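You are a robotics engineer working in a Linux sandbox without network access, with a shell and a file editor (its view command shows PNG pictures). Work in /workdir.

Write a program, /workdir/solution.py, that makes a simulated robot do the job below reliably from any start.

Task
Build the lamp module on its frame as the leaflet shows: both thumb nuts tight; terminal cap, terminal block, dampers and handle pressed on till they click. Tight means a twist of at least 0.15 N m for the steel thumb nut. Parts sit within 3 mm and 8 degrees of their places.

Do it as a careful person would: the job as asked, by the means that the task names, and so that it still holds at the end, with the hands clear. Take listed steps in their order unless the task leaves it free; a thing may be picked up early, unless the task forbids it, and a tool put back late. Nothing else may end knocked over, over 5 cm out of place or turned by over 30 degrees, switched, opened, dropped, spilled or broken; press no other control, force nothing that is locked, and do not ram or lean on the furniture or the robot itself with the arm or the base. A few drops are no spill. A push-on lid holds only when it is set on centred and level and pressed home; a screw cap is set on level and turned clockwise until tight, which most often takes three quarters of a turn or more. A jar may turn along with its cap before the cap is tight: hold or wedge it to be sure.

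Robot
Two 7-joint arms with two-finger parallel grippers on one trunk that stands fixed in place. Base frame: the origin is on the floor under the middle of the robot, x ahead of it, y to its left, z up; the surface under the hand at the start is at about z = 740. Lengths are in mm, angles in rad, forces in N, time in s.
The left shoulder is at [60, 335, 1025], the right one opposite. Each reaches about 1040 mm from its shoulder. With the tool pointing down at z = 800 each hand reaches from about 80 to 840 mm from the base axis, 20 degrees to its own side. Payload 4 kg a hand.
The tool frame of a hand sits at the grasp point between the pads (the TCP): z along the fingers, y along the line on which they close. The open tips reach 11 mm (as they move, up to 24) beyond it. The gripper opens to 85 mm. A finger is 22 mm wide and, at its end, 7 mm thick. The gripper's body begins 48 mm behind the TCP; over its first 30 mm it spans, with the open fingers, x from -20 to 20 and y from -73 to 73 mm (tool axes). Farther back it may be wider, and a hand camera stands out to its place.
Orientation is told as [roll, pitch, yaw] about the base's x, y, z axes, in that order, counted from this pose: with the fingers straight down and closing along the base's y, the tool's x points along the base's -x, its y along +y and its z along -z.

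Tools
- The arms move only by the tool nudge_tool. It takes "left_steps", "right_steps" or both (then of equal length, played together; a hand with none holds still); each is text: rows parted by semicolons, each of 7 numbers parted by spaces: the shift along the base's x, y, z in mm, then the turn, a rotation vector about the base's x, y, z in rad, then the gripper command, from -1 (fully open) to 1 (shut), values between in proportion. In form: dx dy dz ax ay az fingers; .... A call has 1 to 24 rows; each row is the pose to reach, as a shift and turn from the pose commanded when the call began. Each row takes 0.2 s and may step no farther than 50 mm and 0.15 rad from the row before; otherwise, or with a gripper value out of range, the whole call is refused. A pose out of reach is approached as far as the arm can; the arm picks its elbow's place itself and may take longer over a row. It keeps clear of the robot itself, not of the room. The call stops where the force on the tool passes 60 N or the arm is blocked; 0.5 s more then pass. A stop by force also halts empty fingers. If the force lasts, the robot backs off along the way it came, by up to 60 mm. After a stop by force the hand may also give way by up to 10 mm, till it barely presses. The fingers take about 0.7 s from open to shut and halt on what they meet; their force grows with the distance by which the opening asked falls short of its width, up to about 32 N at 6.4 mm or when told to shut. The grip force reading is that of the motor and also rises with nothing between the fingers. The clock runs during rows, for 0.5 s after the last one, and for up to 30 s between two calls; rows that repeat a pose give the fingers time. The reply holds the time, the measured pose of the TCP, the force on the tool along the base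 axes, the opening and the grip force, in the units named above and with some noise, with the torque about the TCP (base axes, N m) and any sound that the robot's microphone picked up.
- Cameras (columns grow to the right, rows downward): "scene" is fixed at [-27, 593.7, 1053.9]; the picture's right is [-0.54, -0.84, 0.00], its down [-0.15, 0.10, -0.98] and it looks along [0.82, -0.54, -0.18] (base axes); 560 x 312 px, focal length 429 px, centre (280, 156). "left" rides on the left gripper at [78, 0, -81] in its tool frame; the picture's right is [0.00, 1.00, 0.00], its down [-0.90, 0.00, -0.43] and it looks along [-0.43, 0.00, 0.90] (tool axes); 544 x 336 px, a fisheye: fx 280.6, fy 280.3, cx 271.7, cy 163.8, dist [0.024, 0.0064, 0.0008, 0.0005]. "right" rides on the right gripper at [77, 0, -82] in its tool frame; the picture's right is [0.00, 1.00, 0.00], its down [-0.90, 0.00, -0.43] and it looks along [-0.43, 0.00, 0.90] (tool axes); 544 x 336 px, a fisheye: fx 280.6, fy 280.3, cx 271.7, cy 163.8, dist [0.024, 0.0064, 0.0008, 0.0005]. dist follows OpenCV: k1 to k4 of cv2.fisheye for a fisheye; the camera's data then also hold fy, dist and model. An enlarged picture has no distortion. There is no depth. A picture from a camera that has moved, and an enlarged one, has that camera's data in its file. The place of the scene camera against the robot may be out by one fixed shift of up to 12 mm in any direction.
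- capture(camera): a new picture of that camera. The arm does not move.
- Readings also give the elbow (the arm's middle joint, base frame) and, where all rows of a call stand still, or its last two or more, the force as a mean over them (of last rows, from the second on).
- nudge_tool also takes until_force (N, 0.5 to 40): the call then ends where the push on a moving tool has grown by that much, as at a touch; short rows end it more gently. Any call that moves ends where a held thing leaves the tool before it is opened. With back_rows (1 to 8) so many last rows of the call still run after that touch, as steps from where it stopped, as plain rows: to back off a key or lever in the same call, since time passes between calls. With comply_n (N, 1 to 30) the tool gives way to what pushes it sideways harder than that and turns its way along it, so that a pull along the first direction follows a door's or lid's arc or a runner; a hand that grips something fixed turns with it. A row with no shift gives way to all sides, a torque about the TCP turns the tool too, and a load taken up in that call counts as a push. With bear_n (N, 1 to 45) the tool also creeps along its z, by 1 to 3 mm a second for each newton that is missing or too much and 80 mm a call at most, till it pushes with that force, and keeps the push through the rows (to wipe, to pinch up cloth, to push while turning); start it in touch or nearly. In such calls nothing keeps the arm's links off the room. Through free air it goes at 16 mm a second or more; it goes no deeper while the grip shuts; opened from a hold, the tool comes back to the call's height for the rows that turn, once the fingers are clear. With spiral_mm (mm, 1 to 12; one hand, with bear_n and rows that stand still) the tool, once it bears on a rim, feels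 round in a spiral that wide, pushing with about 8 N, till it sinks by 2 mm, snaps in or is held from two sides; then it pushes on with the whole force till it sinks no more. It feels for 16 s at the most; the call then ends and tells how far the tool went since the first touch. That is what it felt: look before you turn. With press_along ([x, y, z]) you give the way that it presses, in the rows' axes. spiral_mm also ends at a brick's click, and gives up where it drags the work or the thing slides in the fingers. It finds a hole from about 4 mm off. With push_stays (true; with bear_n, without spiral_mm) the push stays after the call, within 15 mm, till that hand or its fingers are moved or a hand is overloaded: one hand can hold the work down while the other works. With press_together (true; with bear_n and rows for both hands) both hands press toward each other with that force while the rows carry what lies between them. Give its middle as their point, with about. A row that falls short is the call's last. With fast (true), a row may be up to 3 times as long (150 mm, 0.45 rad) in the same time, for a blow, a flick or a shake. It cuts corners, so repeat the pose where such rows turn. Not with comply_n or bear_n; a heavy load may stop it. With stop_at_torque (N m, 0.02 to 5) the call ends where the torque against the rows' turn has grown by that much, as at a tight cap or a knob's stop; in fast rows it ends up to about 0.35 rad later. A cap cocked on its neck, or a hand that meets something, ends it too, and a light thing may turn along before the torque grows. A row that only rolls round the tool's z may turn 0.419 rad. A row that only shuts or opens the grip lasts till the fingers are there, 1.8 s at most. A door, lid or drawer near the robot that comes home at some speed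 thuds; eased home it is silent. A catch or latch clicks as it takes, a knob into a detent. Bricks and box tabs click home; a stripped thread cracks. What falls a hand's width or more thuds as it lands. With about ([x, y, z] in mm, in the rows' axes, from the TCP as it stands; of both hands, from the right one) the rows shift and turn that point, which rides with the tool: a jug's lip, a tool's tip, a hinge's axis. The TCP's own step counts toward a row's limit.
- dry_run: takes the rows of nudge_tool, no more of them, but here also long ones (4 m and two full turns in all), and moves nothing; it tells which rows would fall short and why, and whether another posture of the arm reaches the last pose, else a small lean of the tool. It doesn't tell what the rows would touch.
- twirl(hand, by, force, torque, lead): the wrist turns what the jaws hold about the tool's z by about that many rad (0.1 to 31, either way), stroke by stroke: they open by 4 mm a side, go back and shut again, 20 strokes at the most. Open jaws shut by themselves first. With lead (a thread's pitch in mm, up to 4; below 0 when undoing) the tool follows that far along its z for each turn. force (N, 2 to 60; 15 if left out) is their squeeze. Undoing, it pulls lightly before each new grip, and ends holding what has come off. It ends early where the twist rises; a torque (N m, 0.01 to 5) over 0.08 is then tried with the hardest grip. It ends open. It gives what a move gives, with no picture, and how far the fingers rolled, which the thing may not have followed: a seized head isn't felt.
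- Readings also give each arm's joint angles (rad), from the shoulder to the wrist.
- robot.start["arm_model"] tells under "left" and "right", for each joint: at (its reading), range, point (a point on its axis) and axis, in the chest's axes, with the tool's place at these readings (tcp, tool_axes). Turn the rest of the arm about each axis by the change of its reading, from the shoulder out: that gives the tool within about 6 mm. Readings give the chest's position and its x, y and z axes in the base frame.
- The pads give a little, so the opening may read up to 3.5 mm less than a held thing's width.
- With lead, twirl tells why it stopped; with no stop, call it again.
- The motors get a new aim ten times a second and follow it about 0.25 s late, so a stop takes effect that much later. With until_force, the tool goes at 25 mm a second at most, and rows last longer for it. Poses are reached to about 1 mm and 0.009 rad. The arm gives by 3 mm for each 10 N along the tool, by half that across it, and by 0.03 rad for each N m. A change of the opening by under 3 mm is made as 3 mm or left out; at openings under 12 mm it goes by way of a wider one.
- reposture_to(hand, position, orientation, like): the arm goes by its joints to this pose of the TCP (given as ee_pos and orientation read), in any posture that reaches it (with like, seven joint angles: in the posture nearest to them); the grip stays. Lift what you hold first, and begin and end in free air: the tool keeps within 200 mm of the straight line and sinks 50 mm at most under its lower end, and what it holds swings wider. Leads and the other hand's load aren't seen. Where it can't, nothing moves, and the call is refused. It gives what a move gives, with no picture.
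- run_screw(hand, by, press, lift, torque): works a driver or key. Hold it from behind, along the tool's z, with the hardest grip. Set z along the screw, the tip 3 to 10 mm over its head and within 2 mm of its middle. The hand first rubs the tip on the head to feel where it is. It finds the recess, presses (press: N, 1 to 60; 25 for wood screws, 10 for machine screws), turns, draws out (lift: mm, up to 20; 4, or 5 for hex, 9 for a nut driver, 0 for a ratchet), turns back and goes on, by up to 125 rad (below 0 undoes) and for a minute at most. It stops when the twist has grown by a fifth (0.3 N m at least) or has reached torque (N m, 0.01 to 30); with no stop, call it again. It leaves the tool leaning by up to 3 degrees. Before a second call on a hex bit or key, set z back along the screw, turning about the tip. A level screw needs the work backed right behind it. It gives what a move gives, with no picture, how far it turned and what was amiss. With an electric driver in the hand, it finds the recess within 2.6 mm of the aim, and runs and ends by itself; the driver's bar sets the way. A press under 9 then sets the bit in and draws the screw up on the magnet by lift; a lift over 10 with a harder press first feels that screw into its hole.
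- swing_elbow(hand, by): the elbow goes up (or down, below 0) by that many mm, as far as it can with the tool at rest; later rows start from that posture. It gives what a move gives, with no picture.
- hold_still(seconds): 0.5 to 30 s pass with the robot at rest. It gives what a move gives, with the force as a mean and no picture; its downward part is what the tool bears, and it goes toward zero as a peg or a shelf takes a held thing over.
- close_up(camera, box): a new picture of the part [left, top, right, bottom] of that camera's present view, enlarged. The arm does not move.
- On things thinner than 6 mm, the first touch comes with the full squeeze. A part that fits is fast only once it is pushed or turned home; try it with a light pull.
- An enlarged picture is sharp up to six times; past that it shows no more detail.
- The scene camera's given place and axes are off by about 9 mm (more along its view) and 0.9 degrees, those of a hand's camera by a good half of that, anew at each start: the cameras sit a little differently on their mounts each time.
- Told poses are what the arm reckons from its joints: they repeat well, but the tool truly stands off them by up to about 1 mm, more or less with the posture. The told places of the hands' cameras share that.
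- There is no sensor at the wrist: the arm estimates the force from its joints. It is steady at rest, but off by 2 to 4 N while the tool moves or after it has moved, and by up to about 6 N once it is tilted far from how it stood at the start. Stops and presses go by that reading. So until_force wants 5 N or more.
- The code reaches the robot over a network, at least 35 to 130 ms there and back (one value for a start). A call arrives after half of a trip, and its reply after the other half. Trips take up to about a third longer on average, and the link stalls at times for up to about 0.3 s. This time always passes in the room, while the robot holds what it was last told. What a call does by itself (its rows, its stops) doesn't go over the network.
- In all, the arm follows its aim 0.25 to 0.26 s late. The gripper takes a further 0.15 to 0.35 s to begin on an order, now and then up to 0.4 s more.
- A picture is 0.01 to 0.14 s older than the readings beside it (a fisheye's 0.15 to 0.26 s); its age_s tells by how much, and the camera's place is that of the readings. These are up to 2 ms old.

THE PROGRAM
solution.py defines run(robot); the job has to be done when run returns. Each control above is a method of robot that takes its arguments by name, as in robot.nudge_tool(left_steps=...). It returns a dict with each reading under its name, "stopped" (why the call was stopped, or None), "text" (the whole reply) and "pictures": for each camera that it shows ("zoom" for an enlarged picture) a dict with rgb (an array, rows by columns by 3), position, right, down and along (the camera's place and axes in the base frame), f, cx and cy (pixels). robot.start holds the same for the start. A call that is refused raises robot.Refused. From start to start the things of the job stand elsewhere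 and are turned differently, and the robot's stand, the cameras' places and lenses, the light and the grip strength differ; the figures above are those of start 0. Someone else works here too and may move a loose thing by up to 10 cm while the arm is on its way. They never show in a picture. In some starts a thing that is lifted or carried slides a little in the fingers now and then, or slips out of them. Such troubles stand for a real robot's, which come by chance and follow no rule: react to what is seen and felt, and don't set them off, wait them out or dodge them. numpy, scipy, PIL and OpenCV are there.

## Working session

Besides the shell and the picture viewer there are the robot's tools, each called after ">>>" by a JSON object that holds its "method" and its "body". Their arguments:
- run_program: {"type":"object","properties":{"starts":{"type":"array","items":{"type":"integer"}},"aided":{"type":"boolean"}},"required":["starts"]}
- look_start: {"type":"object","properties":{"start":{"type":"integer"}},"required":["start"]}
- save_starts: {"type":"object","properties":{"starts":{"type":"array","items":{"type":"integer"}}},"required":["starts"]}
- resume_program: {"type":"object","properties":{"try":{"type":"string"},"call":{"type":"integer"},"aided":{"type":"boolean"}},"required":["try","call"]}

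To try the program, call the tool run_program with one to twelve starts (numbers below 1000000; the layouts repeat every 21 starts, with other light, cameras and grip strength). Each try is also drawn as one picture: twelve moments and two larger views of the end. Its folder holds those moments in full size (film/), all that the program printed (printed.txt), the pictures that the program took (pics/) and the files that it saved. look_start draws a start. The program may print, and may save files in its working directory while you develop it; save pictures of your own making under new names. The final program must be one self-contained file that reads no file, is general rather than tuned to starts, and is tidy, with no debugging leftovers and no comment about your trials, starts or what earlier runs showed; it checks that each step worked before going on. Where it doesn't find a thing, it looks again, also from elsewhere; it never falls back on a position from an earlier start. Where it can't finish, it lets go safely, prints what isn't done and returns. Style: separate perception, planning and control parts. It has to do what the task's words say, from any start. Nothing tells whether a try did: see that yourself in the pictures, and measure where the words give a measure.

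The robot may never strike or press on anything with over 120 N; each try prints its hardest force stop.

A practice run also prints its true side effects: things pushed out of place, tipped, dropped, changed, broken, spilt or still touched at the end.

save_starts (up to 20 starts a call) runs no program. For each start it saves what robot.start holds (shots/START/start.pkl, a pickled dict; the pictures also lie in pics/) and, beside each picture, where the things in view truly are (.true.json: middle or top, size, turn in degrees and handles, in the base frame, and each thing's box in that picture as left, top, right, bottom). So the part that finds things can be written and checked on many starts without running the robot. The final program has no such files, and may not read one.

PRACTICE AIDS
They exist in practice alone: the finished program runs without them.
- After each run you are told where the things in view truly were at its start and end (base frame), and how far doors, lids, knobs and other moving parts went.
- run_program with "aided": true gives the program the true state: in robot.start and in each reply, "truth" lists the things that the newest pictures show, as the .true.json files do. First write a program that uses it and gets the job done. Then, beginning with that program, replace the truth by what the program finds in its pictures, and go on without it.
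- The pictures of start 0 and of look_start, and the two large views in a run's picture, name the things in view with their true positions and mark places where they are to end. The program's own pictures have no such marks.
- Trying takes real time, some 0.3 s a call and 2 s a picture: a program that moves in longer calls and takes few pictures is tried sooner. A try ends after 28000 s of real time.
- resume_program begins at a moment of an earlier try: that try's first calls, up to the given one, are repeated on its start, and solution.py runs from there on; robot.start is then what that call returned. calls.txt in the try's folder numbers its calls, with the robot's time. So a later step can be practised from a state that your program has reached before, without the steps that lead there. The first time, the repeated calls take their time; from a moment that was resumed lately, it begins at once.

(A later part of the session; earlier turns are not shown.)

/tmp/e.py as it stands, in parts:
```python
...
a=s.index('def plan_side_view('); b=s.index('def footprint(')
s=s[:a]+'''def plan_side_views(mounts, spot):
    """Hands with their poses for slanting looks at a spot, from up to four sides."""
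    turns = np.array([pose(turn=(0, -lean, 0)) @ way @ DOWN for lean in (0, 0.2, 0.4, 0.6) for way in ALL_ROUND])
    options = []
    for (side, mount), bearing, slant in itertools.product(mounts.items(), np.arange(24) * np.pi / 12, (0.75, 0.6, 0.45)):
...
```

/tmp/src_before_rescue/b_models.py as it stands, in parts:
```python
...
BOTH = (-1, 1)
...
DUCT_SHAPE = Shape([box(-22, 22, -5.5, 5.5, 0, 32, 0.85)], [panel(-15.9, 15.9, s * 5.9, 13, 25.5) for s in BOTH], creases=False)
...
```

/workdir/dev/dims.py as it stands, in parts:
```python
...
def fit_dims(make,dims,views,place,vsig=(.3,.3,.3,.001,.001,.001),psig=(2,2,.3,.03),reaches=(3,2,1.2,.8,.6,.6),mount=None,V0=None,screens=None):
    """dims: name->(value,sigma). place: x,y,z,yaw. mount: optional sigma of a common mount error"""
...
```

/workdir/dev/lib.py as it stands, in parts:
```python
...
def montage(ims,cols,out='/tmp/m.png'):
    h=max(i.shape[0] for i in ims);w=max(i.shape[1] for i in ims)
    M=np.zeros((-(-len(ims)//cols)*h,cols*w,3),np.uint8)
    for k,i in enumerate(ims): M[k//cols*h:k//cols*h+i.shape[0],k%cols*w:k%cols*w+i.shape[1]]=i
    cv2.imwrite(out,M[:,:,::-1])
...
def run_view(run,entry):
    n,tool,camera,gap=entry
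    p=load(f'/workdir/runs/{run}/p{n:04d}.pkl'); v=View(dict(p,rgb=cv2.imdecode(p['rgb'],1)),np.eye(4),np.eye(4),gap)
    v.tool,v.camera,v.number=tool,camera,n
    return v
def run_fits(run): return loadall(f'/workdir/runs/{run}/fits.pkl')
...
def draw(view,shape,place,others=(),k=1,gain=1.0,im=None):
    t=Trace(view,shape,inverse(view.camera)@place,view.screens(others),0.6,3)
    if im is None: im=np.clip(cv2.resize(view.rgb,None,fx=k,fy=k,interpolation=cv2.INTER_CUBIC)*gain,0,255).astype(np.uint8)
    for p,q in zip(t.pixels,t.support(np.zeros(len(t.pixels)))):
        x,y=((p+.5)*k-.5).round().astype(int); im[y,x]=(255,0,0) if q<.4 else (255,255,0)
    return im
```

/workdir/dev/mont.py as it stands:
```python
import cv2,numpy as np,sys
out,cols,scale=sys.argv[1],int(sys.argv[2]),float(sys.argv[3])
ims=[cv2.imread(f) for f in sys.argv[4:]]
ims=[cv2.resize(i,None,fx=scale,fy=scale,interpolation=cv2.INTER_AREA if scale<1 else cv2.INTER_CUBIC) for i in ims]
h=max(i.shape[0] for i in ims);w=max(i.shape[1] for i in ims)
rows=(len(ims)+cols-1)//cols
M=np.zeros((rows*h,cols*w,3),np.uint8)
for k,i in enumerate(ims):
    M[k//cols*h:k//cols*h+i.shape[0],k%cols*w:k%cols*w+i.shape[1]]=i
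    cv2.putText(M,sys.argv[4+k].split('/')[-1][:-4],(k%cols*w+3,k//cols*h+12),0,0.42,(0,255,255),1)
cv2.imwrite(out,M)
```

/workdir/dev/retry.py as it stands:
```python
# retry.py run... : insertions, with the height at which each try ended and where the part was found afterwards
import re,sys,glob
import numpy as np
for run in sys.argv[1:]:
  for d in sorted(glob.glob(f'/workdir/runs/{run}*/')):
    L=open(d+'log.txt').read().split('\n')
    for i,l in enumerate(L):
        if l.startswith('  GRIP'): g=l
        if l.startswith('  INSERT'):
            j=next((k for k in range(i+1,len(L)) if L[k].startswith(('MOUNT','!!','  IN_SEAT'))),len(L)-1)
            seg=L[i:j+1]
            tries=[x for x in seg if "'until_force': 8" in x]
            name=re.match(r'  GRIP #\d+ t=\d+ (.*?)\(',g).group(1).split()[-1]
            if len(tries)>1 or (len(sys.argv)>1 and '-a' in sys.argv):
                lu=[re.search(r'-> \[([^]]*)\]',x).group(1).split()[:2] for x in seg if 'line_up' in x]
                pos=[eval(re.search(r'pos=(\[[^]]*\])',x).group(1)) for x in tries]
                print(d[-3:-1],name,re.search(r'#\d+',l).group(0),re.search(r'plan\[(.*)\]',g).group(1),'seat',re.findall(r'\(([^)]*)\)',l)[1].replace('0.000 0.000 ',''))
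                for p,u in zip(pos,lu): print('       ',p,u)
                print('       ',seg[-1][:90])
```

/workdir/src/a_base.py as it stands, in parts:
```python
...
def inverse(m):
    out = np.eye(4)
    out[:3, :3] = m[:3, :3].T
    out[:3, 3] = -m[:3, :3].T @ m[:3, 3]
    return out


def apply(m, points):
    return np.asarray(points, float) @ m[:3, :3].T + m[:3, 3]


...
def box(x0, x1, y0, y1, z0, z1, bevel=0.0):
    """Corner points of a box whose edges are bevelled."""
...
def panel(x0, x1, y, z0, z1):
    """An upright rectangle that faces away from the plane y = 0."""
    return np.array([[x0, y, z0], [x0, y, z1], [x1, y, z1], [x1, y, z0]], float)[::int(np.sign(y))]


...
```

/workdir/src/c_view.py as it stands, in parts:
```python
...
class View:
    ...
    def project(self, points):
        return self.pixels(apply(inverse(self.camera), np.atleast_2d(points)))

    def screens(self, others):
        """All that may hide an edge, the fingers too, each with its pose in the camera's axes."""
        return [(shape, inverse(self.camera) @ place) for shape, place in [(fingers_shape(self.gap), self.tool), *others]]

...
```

```bash
cd /workdir; awk '/MOUNT #772/,/SET_DOWN/' runs/021_start49/log.txt | cut -c1-170 | grep -v "frame (" | head -70
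```

```text
MOUNT #772 t=1195 air duct (56.00 0.00 6.00 | 0.000 0.000 1.571)
  BRING #772 t=1195 air duct (56.00 0.00 6.00 | 0.000 0.000 1.571)
  GRIP #772 t=1195 air duct(765.78 -242.05 747.23 | 0.000 -0.001 -0.442) plan[right w44 tip[ 0. -6. 13.] lean0.09 c1.6]
      fit@777 duct (765.97 -242.03 747.72 | -0.000 -0.002 -0.435) d=[0.2  0.03 0.49] turn=[ 0.001 -0.     0.007] s=0.75
      fit@782 duct (766.21 -241.96 747.86 | -0.003 -0.008 -0.435) d=[0.28 0.05 0.14] turn=[ 0.008  0.003 -0.002] s=0.83
    load #782 (4.80 0.23 35.62 | 0.081 0.006 1.715)
  INSERT #782 t=1211 right (56.00 0.00 6.00 | 0.000 0.000 1.571) (56.00 0.00 6.00 | 0.000 0.000 1.571)
      fit@786 duct (652.20 -9.14 840.27 | 0.003 0.004 -0.228) d=[-0.38 -0.22  0.01] turn=[-0.009  0.002 -0.   ] s=0.84
      fit@786 duct (652.21 -9.11 840.39 | 0.004 0.006 -0.229) d=[-0.37 -0.18  0.13] turn=[-0.01   0.003 -0.   ] s=0.84
    load #786 (4.50 -0.09 35.58 | 0.090 0.006 1.711)
      fit@791 duct (653.38 -7.91 759.38 | 0.013 0.041 -0.240) d=[-0.21 -0.72 -0.37] turn=[-0.045  0.013 -0.012] s=0.60
      fit@791 duct (652.44 -11.80 760.32 | 0.058 0.245 -0.230) d=[-1.15 -4.61  0.57] turn=[-0.251  0.059 -0.002] s=0.65
    load #791 (3.72 -0.13 35.88 | 0.136 0.009 1.690)
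    line_up [0.31 1.07 0.67] -> [-0.19 -0.93  0.37] [-0.     0.003 -0.006] in 3
      #796 t=1232.3 r nudge {'until_force': 8} pos=[652.1, -16.1, 792.3] yaw=-1.787 F=[1.3, 0.7, 1.9] T=[0.09, 0.36, 0.11] gap=44.0 ["stopped in row 8 (right hand): the f
      fit@799 duct (652.69 -7.64 759.01 | 0.016 0.015 -0.229) d=[-0.09 -0.16 -0.12] turn=[-0.02   0.011  0.001] s=0.56
      fit@799 duct (652.25 -9.90 758.97 | 0.036 0.134 -0.224) d=[-0.53 -2.42 -0.16] turn=[-0.139  0.032  0.006] s=0.68
    load #799 (1.25 -0.13 35.69 | 0.275 0.010 1.638)
    line_up [0.83 2.81 0.87] -> [ 0.23  0.21 -0.03] [-0.002  0.009 -0.001] in 3
      #804 t=1244.4 r nudge {'until_force': 8} pos=[650.6, -18.1, 792.0] yaw=-1.787 F=[2.3, 1.9, 2.1] T=[0.19, 0.49, 0.29] gap=44.0 ["stopped in row 9 (right hand): the f
      fit@807 duct (652.21 -8.27 760.28 | 0.009 0.003 -0.244) d=[-0.01  0.16  0.01] turn=[ 0.003 -0.     0.001] s=0.55
      fit@807 duct (651.77 -9.18 760.39 | 0.021 0.037 -0.245) d=[-0.46 -0.76  0.13] turn=[-0.031  0.012  0.   ] s=0.59
    load #807 (1.40 -0.18 35.71 | 0.272 0.011 1.642)
    line_up [-0.78  0.44  0.89] -> [ 1.02 -0.16  0.49] [ 0.001 -0.004 -0.001] in 3
      #812 t=1256.2 r nudge {'until_force': 8} pos=[650.8, -18.4, 791.7] yaw=-1.792 F=[2.3, 1.7, 0.9] T=[-0.12, 0.28, 0.15] gap=44.0 ["stopped in row 8 (right hand): the 
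      fit@815 duct (652.14 -9.40 758.72 | 0.007 0.012 -0.237) d=[-0.04 -0.18 -0.04] turn=[-0.006 -0.001  0.002] s=0.57
      fit@815 duct (651.86 -10.01 759.08 | 0.017 0.038 -0.238) d=[-0.32 -0.79  0.32] turn=[-0.033  0.009  0.001] s=0.60
    load #815 (1.20 -0.17 35.70 | 0.278 0.009 1.628)
    line_up [-1.1  -1.91 -0.28] -> [ 0.   -0.11 -0.48] [-0.002  0.001 -0.002] in 2
      #819 t=1266.2 r nudge {'until_force': 8} pos=[650.9, -17.8, 791.4] yaw=-1.792 F=[1.5, 1.6, 0.4] T=[0.01, 0.35, 0.15] gap=44.0 ["stopped in row 9 (right hand): the f
      fit@822 duct (652.89 -6.84 759.30 | -0.006 -0.024 -0.236) d=[0.35 0.95 0.17] turn=[ 0.031 -0.013  0.002] s=0.64
      fit@822 duct (652.76 -7.03 758.19 | 0.001 -0.035 -0.240) d=[ 0.22  0.75 -0.94] turn=[ 0.042 -0.005 -0.002] s=0.64
    load #822 (2.22 -0.06 35.81 | 0.246 0.003 1.596)
    line_up [-1.72  0.26  0.13] -> [-0.52 -0.44  0.43] [ 0.004  0.001 -0.005] in 3
      #827 t=1278.1 r nudge {'until_force': 8} pos=[651.9, -18.5, 791.7] yaw=-1.796 F=[1.3, 1.2, 1.3] T=[0.01, 0.26, 0.2] gap=44.0 ["stopped in row 9 (right hand): the fo
      fit@830 duct (652.21 -7.30 758.90 | 0.002 -0.003 -0.229) d=[ 0.12  0.05 -0.01] turn=[ 0.004 -0.003 -0.   ] s=0.66
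      fit@830 duct (652.21 -7.36 758.65 | 0.001 -0.005 -0.229) d=[ 0.11 -0.01 -0.26] turn=[ 0.006 -0.004 -0.001] s=0.65
    load #830 (2.29 0.05 35.84 | 0.242 0.001 1.577)
    line_up [-0.1  -0.33 -0.35] -> [0.5  0.07 0.45] [-0.002  0.003  0.   ] in 3
      #835 t=1289.9 r nudge {'until_force': 8} pos=[650.4, -18.1, 791.7] yaw=-1.801 F=[1.7, 1.2, 2.5] T=[-0.08, 0.21, 0.19] gap=44.0 ["stopped in row 8 (right hand): the 
      fit@838 duct (653.43 -7.89 759.05 | -0.003 0.009 -0.229) d=[ 0.07 -0.07 -0.06] turn=[-0.002 -0.005  0.003] s=0.66
      fit@838 duct (653.44 -7.96 758.79 | -0.003 0.007 -0.230) d=[ 0.08 -0.14 -0.31] turn=[-0.    -0.005  0.003] s=0.67
    load #838 (2.23 0.13 35.88 | 0.243 -0.005 1.534)
    line_up [ 0.97  0.88 -0.45] -> [ 0.57 -0.22 -0.15] [ 0.004 -0.005 -0.004] in 3
      #843 t=1301.7 r nudge {'until_force': 8} pos=[650.8, -18.8, 791.8] yaw=-1.803 F=[0.9, 0.2, 1.2] T=[0.15, 0.21, 0.16] gap=44.0 ["stopped in row 8 (right hand): the f
      fit@846 duct (652.87 -7.43 759.54 | -0.003 -0.020 -0.232) d=[0.24 0.68 0.12] turn=[ 0.021 -0.007 -0.002] s=0.59
      fit@846 duct (652.76 -7.64 758.79 | -0.002 -0.025 -0.232) d=[ 0.13  0.48 -0.63] turn=[ 0.027 -0.006 -0.003] s=0.60
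    load #846 (2.95 0.21 35.94 | 0.221 -0.006 1.513)
    line_up [ 0.09 -0.69 -0.14] -> [-0.01  0.21 -0.54] [-0.     0.002 -0.001] in 3
      #851 t=1313.5 r nudge {'until_force': 8} pos=[650.8, -17.6, 791.7] yaw=-1.803 F=[1.4, 1.1, 1.4] T=[0.19, 0.26, 0.17] gap=44.0 ["stopped in row 8 (right hand): the f
      fit@854 duct (653.42 -7.72 758.92 | 0.002 0.001 -0.235) d=[-0.16 -0.12 -0.07] turn=[-0.001  0.003 -0.004] s=0.56
      fit@854 duct (653.43 -7.82 758.61 | 0.001 -0.001 -0.236) d=[-0.15 -0.22 -0.39] turn=[ 0.001  0.003 -0.004] s=0.57
    load #854 (2.79 0.08 35.98 | 0.223 -0.004 1.534)
    line_up [-0.42  0.36  0.1 ] -> [-0.12 -0.04 -0.4 ] [ 0.001 -0.001  0.002] in 2
      #858 t=1323.3 r nudge {'until_force': 8} pos=[651.5, -18.5, 791.9] yaw=-1.803 F=[0.7, 1.7, 0.3] T=[-0.11, 0.25, 0.18] gap=44.0 ["stopped in row 8 (right hand): the 
      fit@861 duct (653.67 -7.75 759.06 | 0.006 -0.011 -0.228) d=[ 0.14  0.19 -0.  ] turn=[ 0.007 -0.003  0.   ] s=0.57
      fit@861 duct (653.59 -7.92 758.47 | 0.009 -0.016 -0.231) d=[ 0.06  0.02 -0.59] turn=[ 0.012  0.    -0.003] s=0.58
    load #861 (3.00 0.17 36.03 | 0.216 -0.005 1.520)
    line_up [-0.75 -1.13 -0.07] -> [ 0.55 -0.23  0.23] [0.003 0.003 0.003] in 3
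      #866 t=1335.2 r nudge {'until_force': 8} pos=[652.6, -17.6, 792.0] yaw=-1.803 F=[1.0, 0.8, 0.9] T=[-0.07, 0.3, 0.14] gap=44.0 ["stopped in row 9 (right hand): the f
      fit@869 duct (653.45 -7.80 759.12 | 0.003 0.007 -0.233) d=[-0.08 -0.5  -0.15] turn=[-0.014  0.003  0.002] s=0.61
      fit@869 duct (653.43 -7.85 758.93 | 0.004 0.006 -0.233) d=[-0.1  -0.55 -0.33] turn=[-0.013  0.003  0.002] s=0.62
    load #869 (2.48 0.21 36.06 | 0.230 -0.006 1.519)
    line_up [0.22 1.39 0.06] -> [ 0.12 -0.21 -0.34] [ 0.005 -0.003  0.   ] in 1
      #872 t=1342.9 r nudge {'until_force': 8} pos=[650.7, -19.2, 792.1] yaw=-1.803 F=[1.6, 0.7, 1.7] T=[-0.05, 0.37, 0.26] gap=44.0 ["stopped in row 8 (right hand): the 
      fit@875 duct (653.32 -7.57 758.60 | 0.004 0.003 -0.226) d=[-0.12 -0.18 -0.07] turn=[-0.006  0.003 -0.001] s=0.64
      fit@875 duct (653.31 -7.62 758.43 | 0.004 0.002 -0.226) d=[-0.13 -0.22 -0.23] turn=[-0.005  0.003 -0.001] s=0.64
    load #875 (2.27 0.13 36.08 | 0.237 -0.004 1.532)
    line_up [-0.35 -1.36 -0.13] -> [0.35 0.24 0.57] [-0.001  0.006 -0.005] in 3
      #880 t=1354.8 r nudge {'until_force': 8} pos=[651.9, -16.5, 791.6] yaw=-1.792 F=[1.1, 0.6, 1.1] T=[0.15, 0.25, 0.17] gap=44.0 ["stopped in row 9 (right hand): the f
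```

```bash
cd /workdir; python3 dev/retry.py 018_ 020_ 021_start51 021_start52 021_start54 | cut -c1-150 | head -150
```

```text
22 screen #162 right w40 tip[-0.  8. 21.] lean0.27 c3.0 seat 0.00 35.50 6.00 | -0.000
        [701.6, 53.6, 797.8] ['-0.25', '-0.27']
        [701.2, 54.0, 797.2] ['0.05', '-0.27']
        [701.6, 54.3, 797.6] ['-0.1', '-0.19']
        [701.1, 54.1, 789.1] ['0.04', '0.1']
          IN_SEAT #202 vent screen (-0.10 -0.33 -0.29 | 0.004 -0.009 -0.009)
22 plate #212 left w58 tip[0.  0.  9.5] lean0.00 c3.9 seat 0.00 -0.00 27.70 | 3.142
        [664.9, 46.9, 805.0] ['0.16', '-0.18']
        [664.9, 46.9, 805.0] ['-0.09', '0.07']
          IN_SEAT #247 clamp plate (0.04 -0.38 0.24 | -0.007 -0.006 0.003)
22 duct #672 right w44 tip[ 0. -8. 13.] lean0.00 c1.7 seat 56.00 -0.00 6.00 | 0.000 -0.000 1.571
        [676.4, -14.6, 789.4] ['0.1', '-0.02']
        [676.1, -14.4, 781.1] ['0.17', '-0.26']
          IN_SEAT #698 air duct (0.22 -0.11 0.09 | 0.000 -0.002 -0.010)
22 block #708 right w24 tip[ 0.  0. 11.] lean0.18 c1.3 seat 76.00 20.00 6.00 | 0.000 -0.000 0.000
        [698.6, -25.9, 785.3] ['0.06', '0.2']
        [698.5, -25.9, 785.4] ['-0.23', '0.06']
          IN_SEAT #734 terminal block (0.18 -0.29 0.75 | 0.002 -0.003 -0.015)
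23 damper #710 left w15 tip[4. 0. 6.] lean0.00 c3.3 seat -54.00 -31.00 6.00 | --2.356
        [677.7, 97.1, 787.3] ['0.46', '-0.94']
        [677.9, 97.0, 787.5] ['0.2', '-0.49']
        [676.8, 97.2, 787.4] ['-0.22', '0.07']
        [678.0, 97.4, 778.0] ['-0.06', '0.15']
          IN_SEAT #750 damper (0.13 0.46 2.09 | 0.005 0.003 0.000)
25 damper #575 left w15 tip[2. 0. 6.] lean-0.09 c3.2 seat -54.00 -31.00 6.00 | 0.000 -0.000 -2.618
        [665.2, 102.1, 788.7] ['0.25', '-0.54']
        [665.1, 101.9, 779.1] ['-0.42', '-0.09']
          IN_SEAT #602 damper (0.32 -0.10 1.64 | 0.000 0.002 0.000)
26 screen #134 right w40 tip[ 0.  -2.  19.5] lean0.36 c2.9 seat 0.00 -35.50 6.00 | -0.000
        [615.7, 59.9, 795.6] ['0.55', '0.55']
        [615.5, 60.3, 790.0] ['-0.04', '0.14']
          IN_SEAT #162 vent screen (-0.22 0.23 -0.53 | -0.000 -0.007 -0.006)
27 screen #163 right w40 tip[-0.   8.  22.5] lean0.36 c3.5 seat 0.00 35.50 6.00 | -0.000
        [707.7, 63.8, 798.3] ['0.24', '-0.06']
        [707.8, 64.3, 798.6] ['-0.35', '0.4']
        [707.8, 64.5, 799.1] ['-0.14', '0.06']
        [707.2, 63.9, 789.8] ['-0.09', '0.']
          IN_SEAT #202 vent screen (-0.17 -0.42 -0.83 | 0.003 -0.007 0.006)
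27 block #525 left w24 tip[-4.  0. 11.] lean0.18 c1.5 seat 76.00 20.00 6.00 | 3.142
        [705.7, -12.7, 784.5] ['0.1', '-0.15']
        [706.0, -12.9, 785.0] ['-0.17', '0.02']
        [706.3, -12.8, 785.2] ['0.08', '0.03']
        [706.3, -13.1, 785.3] ['0.46', '0.11']
        [705.7, -12.8, 784.2] ['0.01', '-0.21']
          IN_SEAT #567 terminal block (-0.34 0.03 0.38 | 0.002 -0.000 -0.022)
28 glass #78 left w32 tip[0. 0. 6.] lean0.00 c2.8 seat -0.00 -0.00 6.00 | -3.142
        [665.6, 53.9, 777.4] ['0.56', '-0.02']
        [665.2, 54.2, 775.8] ['0.19', '0.1']
          IN_SEAT #102 front glass (0.14 -0.11 0.43 | -0.007 0.001 -0.001)
31 screen #213 right w40 tip[-0.   8.  19.5] lean0.18 c3.7 seat -0.00 35.50 6.00 | 0.000 -0.000 0.000
        [702.5, 17.7, 797.1] ['0.26', '-0.57']
        [702.2, 18.0, 788.2] ['0.21', '0.08']
          IN_SEAT #240 vent screen (-0.08 0.04 -0.34 | 0.002 -0.005 0.000)
32 duct #665 right w44 tip[ 0. -8. 13.] lean0.00 c1.5 seat 56.00 0.00 6.00 | -0.000 -0.000 1.571
        [669.7, -16.2, 788.6] ['0.41', '-0.53']
        [669.9, -15.7, 788.4] ['0.03', '0.3']
        [669.6, -15.5, 788.7] ['-0.16', '-0.03']
        [669.7, -16.5, 788.4] ['0.02', '0.16']
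        [670.6, -15.7, 789.4] ['0.1', '-0.19']
        [669.0, -15.7, 780.9] ['-0.03', '0.08']
          IN_SEAT #720 air duct (-0.28 -0.07 -0.16 | 0.000 -0.004 -0.002)
33 screen #161 right w40 tip[-0.  8. 21.] lean0.36 c3.4 seat 0.00 35.50 6.00 | -0.000
        [700.6, 51.5, 796.4] ['0.37', '-0.17']
        [700.4, 51.7, 787.7] ['-0.2', '0.01']
          IN_SEAT #189 vent screen (-0.33 -0.05 -0.65 | 0.002 -0.004 -0.003)
33 duct #554 right w44 tip[ 0. -8. 13.] lean0.00 c2.3 seat 56.00 0.00 6.00 | 1.571
        [657.4, -4.7, 789.3] ['0.02', '0.17']
        [656.6, -5.3, 781.0] ['0.38', '0.05']
          IN_SEAT #578 air duct (-0.14 0.19 -0.03 | -0.001 0.002 -0.000)
33 block #588 right w24 tip[ 0.  0. 11.] lean0.09 c1.2 seat 76.00 20.00 6.00 | 0.000 -0.000 0.000
        [674.4, -20.8, 786.7] ['-0.54', '0.41']
        [674.8, -20.9, 786.8] ['-0.06', '0.13']
        [674.7, -21.1, 782.6] ['-0.29', '-0.32']
          IN_SEAT #621 terminal block (-0.19 0.04 0.64 | 0.003 -0.003 -0.009)
34 damper #664 left w15 tip[-6.   0.   7.5] lean0.18 c3.6 seat -54.00 31.00 6.00 | --0.785
        [750.5, 123.0, 785.4] ['-1.05', '0.45']
        [752.0, 122.1, 787.1] ['0.2', '-0.69']
        [752.9, 122.2, 787.1] ['0.09', '-0.02']
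        [752.4, 122.9, 786.8] ['0.18', '-0.14']
        [750.5, 122.0, 788.4] ['-0.01', '-0.37']
        [753.1, 122.5, 787.0] ['0.26', '-0.33']
        !! TROUBLE #719 in insert: the damper does not go into its seat
34 damper #773 left w15 tip[-4.  0.  6.] lean0.09 c3.4 seat -54.00 31.00 6.00 | 0.000 -0.000 -0.785
        [749.7, 121.7, 787.1] ['0.22', '-0.03']
        [749.8, 121.7, 787.0] ['-0.32', '-0.39']
        [750.0, 121.4, 777.6] ['0.03', '-0.03']
          IN_SEAT #807 damper (0.54 -0.29 1.88 | 0.003 -0.001 0.000)
35 screen #132 right w40 tip[ 0.  -8.  13.5] lean0.00 c2.5 seat -0.00 -35.50 6.00 | 0.000 -0.000 0.000
        [620.9, 54.2, 790.0] ['-0.05', '0.24']
        [621.0, 53.5, 790.5] ['0.46', '-0.']
        [620.9, 54.1, 790.7] ['0.08', '0.21']
        [620.1, 54.1, 781.4] ['-0.11', '0.84']
          IN_SEAT #172 vent screen (-0.46 -0.11 -0.10 | 0.001 -0.002 0.004)
46 lamp #426 left w18 tip[ 0.  0. 35.] lean0.09 c1.2 seat 0.00 0.00 20.00 | 0.000 -0.000 0.000
        [695.1, 49.8, 822.5] ['-0.09', '-0.11']
        [695.2, 49.6, 819.7] ['-0.13', '-0.27']
          IN_SEAT #453 lamp (0.26 0.33 0.53 | 0.002 0.003 -0.001)
46 screen #575 right w40 tip[ 0.  -4.  19.5] lean0.27 c2.7 seat 0.00 -35.50 6.00 | 0.000 -0.000 0.000
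        [651.4, 49.8, 796.2] ['-0.07', '-0.05']
        [651.1, 49.3, 787.8] ['0.04', '-0.16']
          IN_SEAT #597 vent screen (0.37 0.05 -0.05 | 0.001 -0.004 0.005)
51 duct #1031 right w44 tip[ 0. -8. 13.] lean0.00 c1.5 seat 56.00 0.00 6.00 | 1.571
        [674.4, -14.6, 790.2] ['1.12', '0.05']
        [673.7, -15.9, 781.8] ['-0.48', '-0.44']
          IN_SEAT #1058 air duct (-0.40 0.13 -0.29 | -0.000 0.000 0.001)
52 screen #253 left w40 tip[ 0.   0.  19.5] lean0.54 c3.0 seat -0.00 -35.50 6.00 | -0.000
        [613.8, 28.0, 793.8] ['0.03', '0.27']
        [614.7, 28.0, 785.4] ['0.21', '-0.04']
          IN_SEAT #278 vent screen (0.16 0.03 0.33 | 0.005 0.000 0.009)
54 glass #77 left w32 tip[0. 0. 6.] lean0.00 c2.8 seat 0.00 0.00 6.00 | 0.000 -0.000 3.142
        [665.1, 56.1, 777.7] ['0.73', '0.06']
        [665.0, 56.1, 777.0] ['0.07', '0.21']
        [666.1, 55.8, 778.6] ['0.04', '0.06']
        [664.4, 56.1, 775.6] ['-0.16', '0.01']
          IN_SEAT #118 front glass (-0.11 -0.26 0.26 | -0.007 -0.003 -0.000)
54 duct #853 right w44 tip[ 0. -8. 13.] lean0.00 c1.5 seat 56.00 0.00 6.00 | -0.000 -0.000 1.571
        [655.9, -7.9, 789.0] ['0.09', '0.21']
        [656.1, -8.0, 789.1] ['-0.15', '0.3']
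        [656.1, -8.2, 789.0] ['0.22', '0.45']
        [655.6, -9.1, 788.5] ['0.17', '-0.1']
        [656.2, -8.3, 789.1] ['-0.16', '-0.07']
        [654.9, -9.1, 787.9] ['-0.04', '0.19']
        [654.6, -10.6, 782.1] ['-0.41', '-0.11']
        [654.0, -2.7, 789.3] ['0.5', '0.42']
        [654.7, -5.0, 788.8] ['0.11', '-0.']
        [654.8, -3.6, 789.5] ['-0.36', '0.3']
        [654.1, -5.1, 780.5] ['0.35', '-0.']
          IN_SEAT #945 air duct (0.31 0.12 -0.17 | -0.000 -0.000 -0.001)
54 card #1276 left w22 tip[-0.  4. 18.] lean0.18 c1.9 seat 76.00 -20.00 6.00 | --1.571
        [633.3, -11.1, 795.0] ['0.33', '-0.77']
        [632.7, -10.5, 786.9] ['-0.01', '-0.12']
          IN_SEAT #1303 hour counter card (0.13 0.14 0.42 | 0.002 -0.000 0.000)
```

```bash
cd /workdir; R=runs/021_start49; python3 dev/mont.py /tmp/m.png 3 0.9 $R/o0782_duct.jpg $R/o0786_duct.jpg $R/o0791_duct.jpg $R/o0787_frame.jpg $R/o0792_frame.jpg $R/o0777_duct.jpg
```

```text
(no output)
```

View /tmp/m.png

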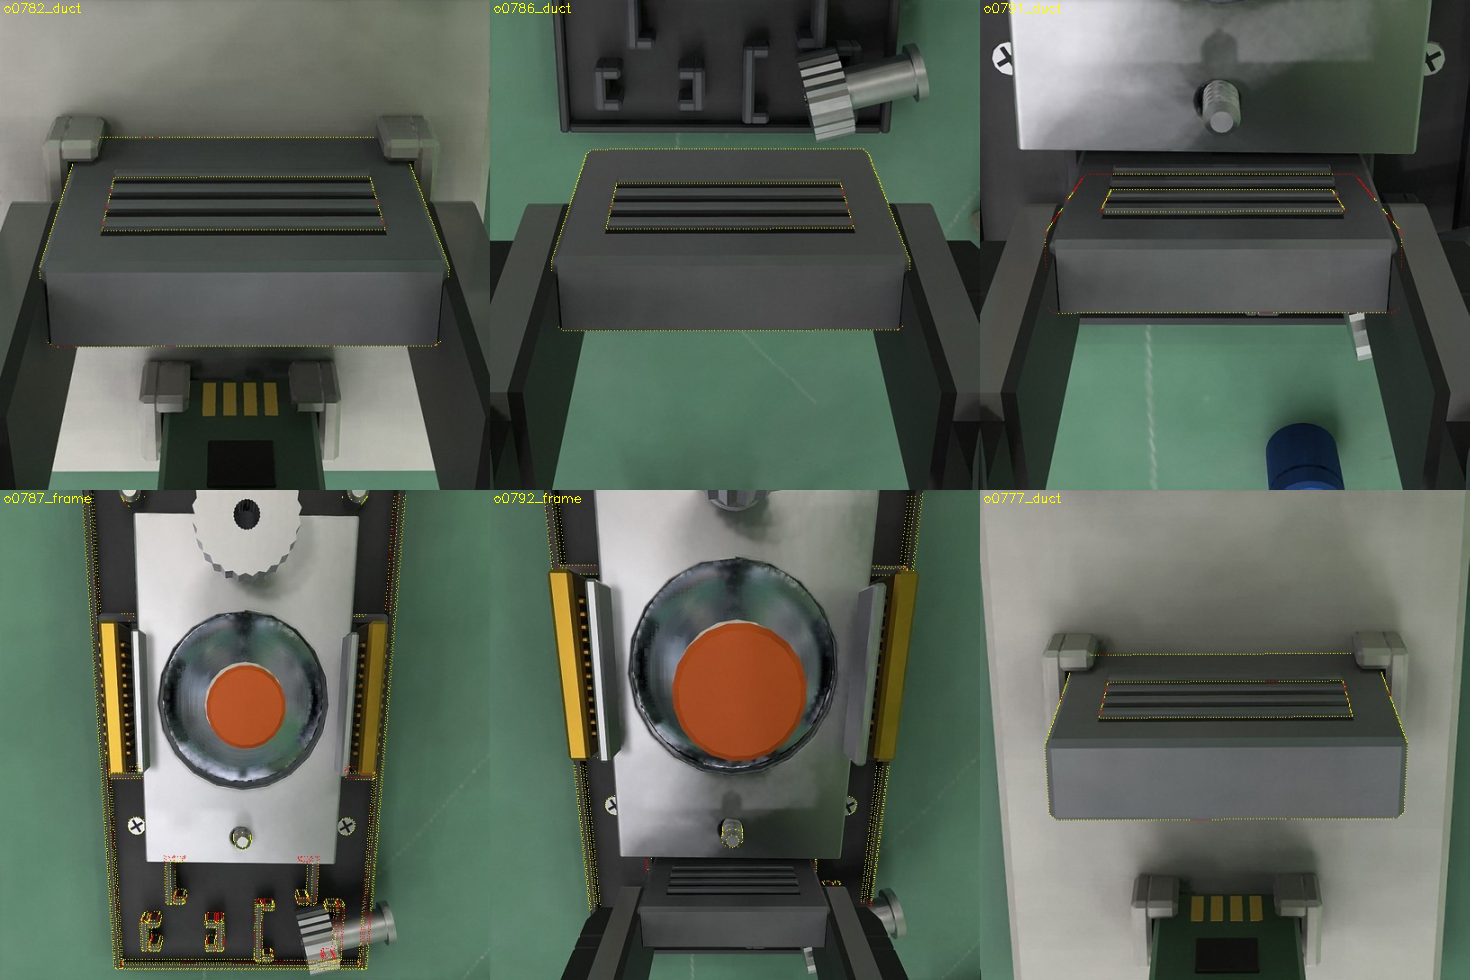

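```bash
cd /workdir; cat dev/dims.py | head -60; cat dev/g10.py | head -80
```

```text
"""offline: fit named dimensions of a shape + per-view camera corrections"""
import glob,pickle,sys
exec(open('/workdir/src/a_base.py').read()); exec(open('/workdir/src/c_view.py').read())
def load(f): return pickle.load(open(f,'rb'))
def draw(view,shape,cs,screens=(),k=1,crop=False):
    t=Trace(view,shape,cs,screens,0.6,3)
    im=cv2.resize(view.rgb,None,fx=k,fy=k,interpolation=cv2.INTER_CUBIC)
    s=t.support(np.zeros(len(t.pixels)))
    for p,q in zip(t.pixels,s):
        x,y=((p+.5)*k-.5).round().astype(int); im[y,x]=(255,0,0) if q<.4 else (255,255,0)
    if crop and len(s):
        a=np.maximum((t.pixels.min(0)*k-20).astype(int),0);b=(t.pixels.max(0)*k+20).astype(int); im=im[a[1]:b[1],a[0]:b[0]]
    return im
def montage(ims,cols,out='/tmp/m.png'):
    h=max(i.shape[0] for i in ims);w=max(i.shape[1] for i in ims)
    M=np.zeros((-(-len(ims)//cols)*h,cols*w,3),np.uint8)
    for k,i in enumerate(ims): M[k//cols*h:k//cols*h+i.shape[0],k%cols*w:k%cols*w+i.shape[1]]=i
    cv2.imwrite(out,M[:,:,::-1])
def fit_dims(make,dims,views,place,vsig=(.3,.3,.3,.001,.001,.001),psig=(2,2,.3,.03),reaches=(3,2,1.2,.8,.6,.6),mount=None,V0=None,screens=None):
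    """dims: name->(value,sigma). place: x,y,z,yaw. mount: optional sigma of a common mount error"""
    names=list(dims); d0=np.array([dims[n][0] for n in names],float)
    msig=np.full(6,1e-6) if mount is None else mount
    sig=np.r_[[dims[n][1] for n in names],psig,msig,np.tile(vsig,len(views))]; n=len(names)
    x=np.zeros(len(sig))
    if V0 is not None: x[n+10:]=V0.ravel()
    def cs(x,k):
        e=x[n+10+6*k:n+16+6*k]
        return inverse(views[k].camera@pose(x[n+4:n+7],x[n+7:n+10])@pose(e[:3],e[3:]))@upright(*(np.array(place)+x[n:n+4]))
    def pts(x):
        kw=make(**dict(zip(names,d0+x[:n]))); return np.vstack([*kw.get('solids',()),*kw.get('marks',()),*kw.get('hidden',())])
    for reach in reaches:
        sh=Shape(**make(**dict(zip(names,d0+x[:n]))))
        tr=[Trace(v,sh,cs(x,k),screens(k,cs(x,k)) if screens else (),reach,4) for k,v in enumerate(views)]
        J=[np.zeros((len(t.edges),len(x))) for t in tr]
        for i in range(len(x)):
            y=x.copy();y[i]+=1e-3*sig[i]
            P=pts(y) if i<n else sh.points
            for k,t in enumerate(tr):
                if i>=n+10 and (i-n-10)//6!=k: continue
                a,b=P[sh.start[t.edges]],P[sh.end[t.edges]]
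                J[k][:,i]=t.shift(cs(y,k),a+(b-a)*t.fractions[:,None])/1e-3
        c=np.zeros(len(x))
        for share in (.5,.5,.4,.4,.3,.3,.2,.2,.15,.15):
            N=np.eye(len(x));g=-x/sig
            for t,j in zip(tr,J):
                w=max(share*reach*t.scale,1.2); goal,f=t.pull(j@c,w); W=j.T*f/(w*w); N+=W@j; g+=W@goal
            c=np.linalg.solve(N,g)
        x+=c*sig
    sd=np.sqrt(np.diag(np.linalg.inv(N)))*sig
    print(' '.join('%s=%.2f(%.2f)'%(m,d0[i]+x[i],sd[i]) for i,m in enumerate(names)))
    print('place',(np.array(place)+x[n:n+4]).round(3),'mount',x[n+4:n+10].round(4),'support',[round(float(t.support(j@c).mean()),2) if len(j) else 0 for t,j in zip(tr,J)])
    return Shape(**make(**dict(zip(names,d0+x[:n])))),[cs(x,k) for k in range(len(views))],x[n+10:].reshape(-1,6),dict(zip(names,d0+x[:n]))
exec(open('/workdir/dev/lib.py').read())
src=open('/workdir/dev/dims.py').read(); exec(src[src.index('def fit_dims'):])
def gather(name,short,upright_runs=('018_start22','018_start33')):
    views=[];others=[]
    for run in ('019_start50','019_start56'):
        P=load(f'/tmp/poses_{run}.pkl')
        for t,vs in load(f'/workdir/runs/{run}/drops.pkl')['close']:
            key=(t['name'],tuple(t['centre']))
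            if name in t['name'] and key in P:
                for e in vs:
                    v=run_view(run,e); M=inverse(P[key]); v.camera=M@v.camera; v.tool=M@v.tool; views.append(v)
    for run in upright_runs:
        fs=[f for f in run_fits(run) if f['shape']==short]
        for f in ((fs[2],) if short in('duct','card','screen') else (fs[0],fs[2])):
            v=run_view(run,f['views'][0]); M=inverse(f['place']); v.camera=M@v.camera; v.tool=M@v.tool; views.append(v)
    return views
def go(name,short,make,dims):
    views=gather(name,short); print(name,len(views))
    sh,cs,V,dd=fit_dims(make,dims,views,[0,0,0,0],psig=[1e-4]*4,vsig=[.5,.5,.8,.004,.004,.01],reaches=(1.5,1.2,.8,.6,.6,.5,.5),screens=lambda k,c: views[k].screens([]))
    for v,c in zip(views,cs): v.camera=inverse(c)
    out=[]
    for v in (views[0],views[1],views[-1]):
        im=draw(v,sh,np.eye(4),[],2,1.2); p=v.project(sh.points)*2; a=np.maximum(p.min(0)-15,0).astype(int); b=(p.max(0)+15).astype(int); im=im[a[1]:b[1],a[0]:b[0]]
        z=400/max(im.shape[:2]); out.append(cv2.resize(im,None,fx=z,fy=z,interpolation=cv2.INTER_AREA))
    return out
def plug(r,g,gw,bv,bore,h):
    return dict(solids=[lathe(0,0,[(r,0),(r,g)]),lathe(0,0,[(r,g+gw),(r,h-bv),(r-bv,h)])],marks=[circle(0,0,0,bore,20)[::-1]])
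ims=[]
ims+=go('damper','damper',plug,dict(r=(7.46,.2),g=(11.3,.3),gw=(.55,.1),bv=(.8,.3),bore=(3.2,.3),h=(16,.2)))
ims+=go('cap','cap',plug,dict(r=(7.96,.2),g=(9.2,.3),gw=(.6,.1),bv=(.8,.3),bore=(2.7,.3),h=(16,.2)))
def duct(a,b,h,bv,x,z0,z1,p): return dict(solids=[box(-a,a,-b,b,0,h,bv)],marks=[panel(-x,x,s*p,z0,z1) for s in BOTH])
ims+=go('duct','duct',duct,dict(a=(22,.05),p=(5.8,.3),b=(5.5,.1),h=(32,.05),bv=(.85,.2),x=(15,1),z0=(13,1),z1=(26,1)))
def card(h,bv,cx,cy,c0,c1,p,w,z0,z1): return dict(solids=[box(-11,11,-2.5,2.5,0,h,bv),box(-cx,cx,-cy,cy,c0,c1)],marks=[panel(k*p-w,k*p+w,s*2.55,z0,z1) for k in(-1.5,-.5,.5,1.5) for s in BOTH],creases=False)
ims+=go('card','card',card,dict(h=(28,.2),bv=(.85,.2),cx=(4.5,.5),cy=(3.2,.3),c0=(13.3,.5),c1=(21.9,.5),p=(3.2,.2),w=(1,.2),z0=(1.5,.5),z1=(7.5,.5)))
montage(ims,3)
```

```bash
cd /workdir; cat > /tmp/z.py <<'E'
exec(open('/workdir/dev/lib.py').read())
ims=[]
for run in ['018_start22','018_start32','018_start35','021_start54']:
    fs=[f for f in run_fits(run) if f['shape']=='duct']
    ns=sorted({f['views'][0][0] for f in fs})
    for n in ns[1:4]:
        f=[f for f in fs if f['views'][0][0]==n][0]
        v=run_view(run,f['views'][0]); px=v.project(apply(f['place'],DUCT_SHAPE.points)); a=np.maximum(px.min(0)-10,0).astype(int); b=(px.max(0)+10).astype(int)
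        im=np.clip(v.rgb[a[1]:b[1],a[0]:b[0]]*1.7,0,255).astype(np.uint8); ims.append(im)
montage(ims,3)
E
python3 /tmp/z.py
```

```text
(no output)
```

View /tmp/m.png

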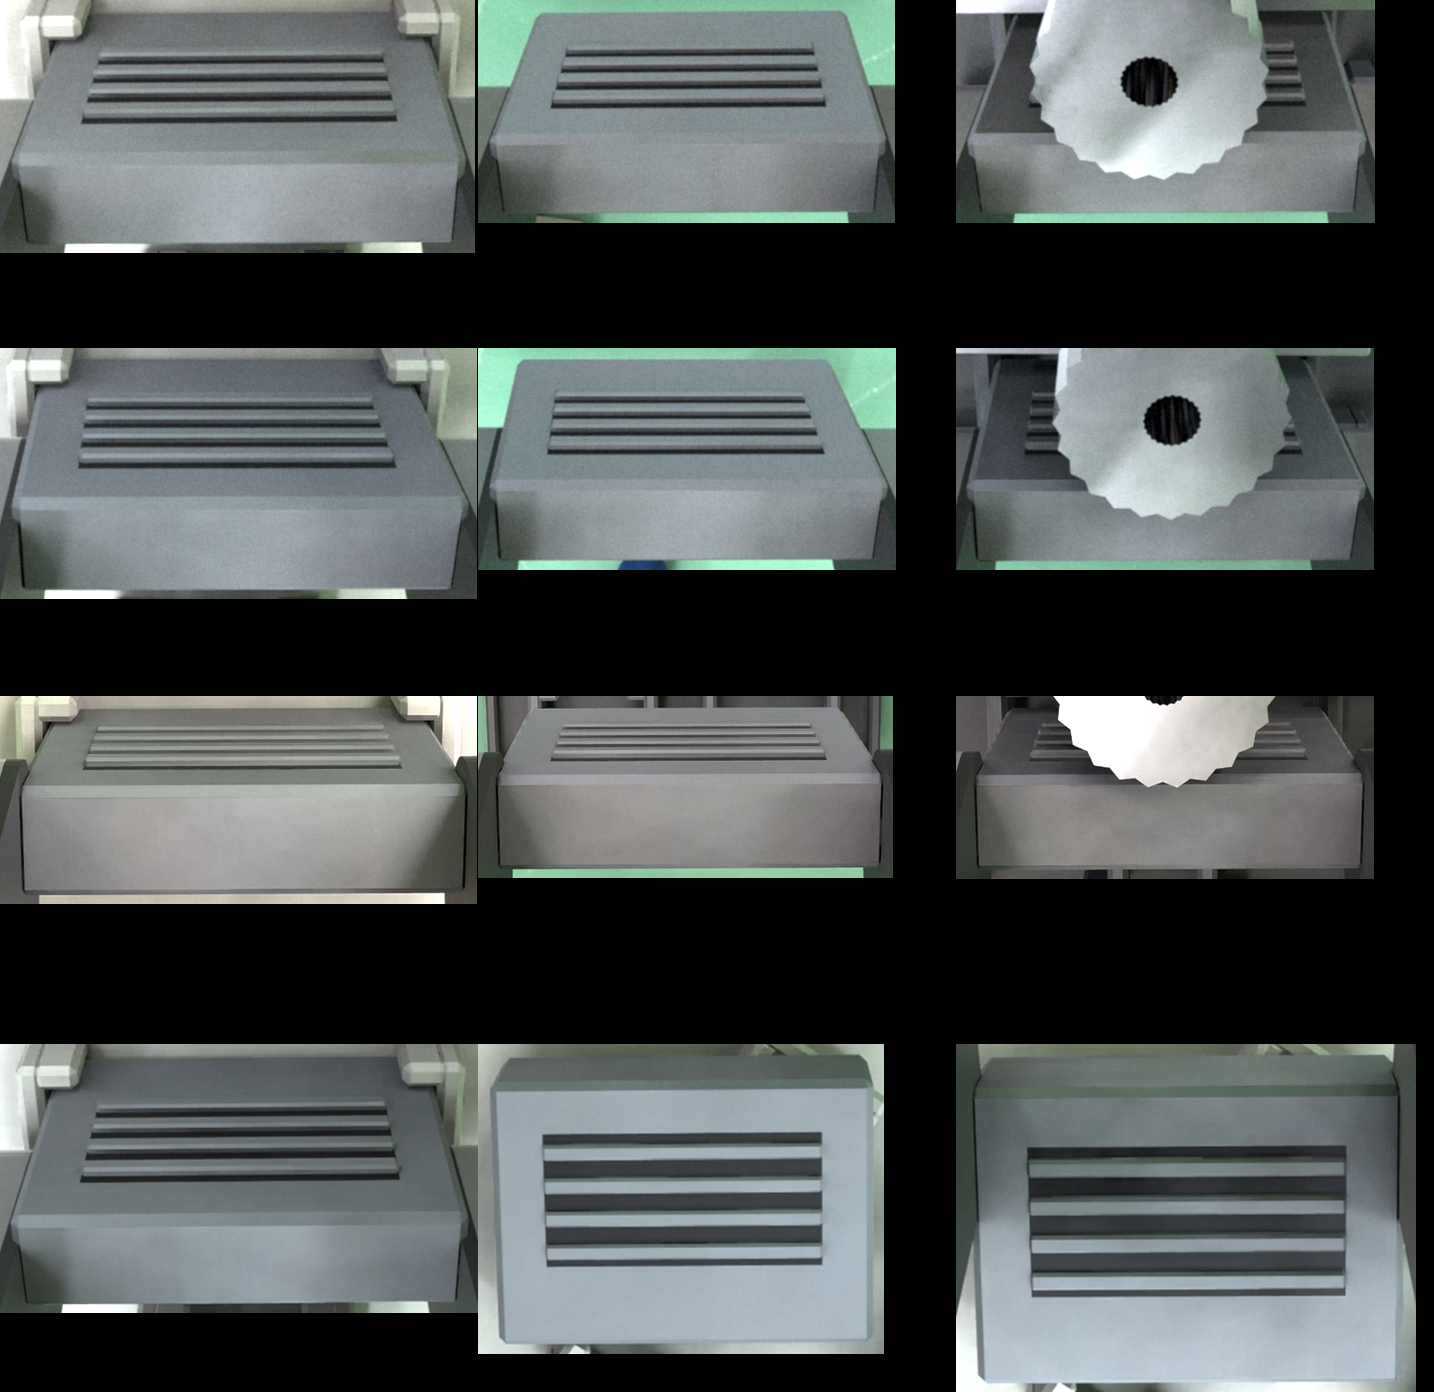

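```bash
cd /workdir; cat > dev/g11.py <<'E'
exec(open('/workdir/dev/lib.py').read())
src=open('/workdir/dev/dims.py').read(); exec(src[src.index('def fit_dims'):])
views=[]
for run,idx in [('018_start22',(1,2)),('018_start32',(1,2)),('018_start35',(0,1,2)),('021_start54',(1,2,3)),('018_start33',(1,2)),('018_start34',(1,2)),('021_start51',(1,2))]:
    fs=[f for f in run_fits(run) if f['shape']=='duct']
    ns=sorted({f['views'][0][0] for f in fs})
    for i in idx:
        f=[f for f in fs if f['views'][0][0]==ns[i]][0]
        v=run_view(run,f['views'][0]); M=inverse(f['place']); v.camera=M@v.camera; v.tool=M@v.tool; views.append(v)
def duct(b,bv,x,z0,z1,lx,p,c,pitch,lo,hi,top):
    sl=[np.array([(sx*lx,sy*y,c+k*pitch+dz) for sx in BOTH for sy in BOTH for y,dz in ((5.5,-lo),(p,-hi),(5.5,top))]) for k in range(4)]
    return dict(solids=[box(-22,22,-b,b,0,32,bv)]+sl,marks=[panel(-x,x,s*(b+.05),z0,z1) for s in BOTH],creases=False)
def duct2(b,bv,x,z0,z1,lx,p,c,pitch,h):
    return dict(solids=[box(-22,22,-b,b,0,32,bv)]+[box(-lx,lx,-p,p,c+k*pitch-h,c+k*pitch+h) for k in range(4)],marks=[panel(-x,x,s*(b+.05),z0,z1) for s in BOTH],creases=False)
sh,cs,V,dd=fit_dims(duct2,dict(b=(5.5,.1),bv=(.85,.1),x=(16,.5),z0=(10,.7),z1=(25.7,.7),lx=(16,.5),p=(6.3,.5),c=(11.8,.7),pitch=(4,.3),h=(1,.3)),views,[0,0,0,0],psig=[1e-4]*4,vsig=[.3,.3,.4,.004,.004,.006],reaches=(1,.8,.6,.6,.5,.5),screens=lambda k,c: views[k].screens([]))
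print(V.round(2)[:,:3].T)
out=[]
for v,c in list(zip(views,cs))[::2]:
    v.camera=inverse(c); im=draw(v,sh,np.eye(4),[],2,1.5); p=v.project(sh.points)*2; a=np.maximum(p.min(0)-15,0).astype(int); b=(p.max(0)+15).astype(int); im=im[a[1]:b[1],a[0]:b[0]]
    z=700/max(im.shape[:2]); out.append(cv2.resize(im,None,fx=z,fy=z,interpolation=cv2.INTER_AREA))
montage(out[:6],2)
E
OMP_NUM_THREADS=1 python3 dev/g11.py
```

```text
b=5.54(0.01) bv=0.80(0.02) x=15.97(0.01) z0=10.15(0.02) z1=25.70(0.70) lx=15.80(0.01) p=6.41(0.01) c=13.20(0.04) pitch=4.02(0.01) h=1.80(0.04)
place [-0.  0. -0. -0.] mount [ 0.  0. -0.  0. -0. -0.] support [0.73, 0.78, 0.75, 0.77, 0.74, 0.64, 0.75, 0.72, 0.78, 0.8, 0.78, 0.83, 0.76, 0.76, 0.77, 0.82]
[[-0.01 -0.04  0.06  0.09  0.23 -0.05 -0.32 -0.05 -0.05  0.17  0.01 -0.03
   0.03  0.05  0.1   0.09]
 [ 0.33  0.23  0.38  0.44  0.21  0.08  0.19  0.36  0.76  1.17  0.34  0.52
   0.6   0.54  0.3   0.25]
 [-0.35 -0.41 -0.28 -0.29 -0.15 -0.81 -0.48 -0.41 -0.43 -0.16 -0.31 -0.17
  -0.04 -0.05 -0.4  -0.29]]
```

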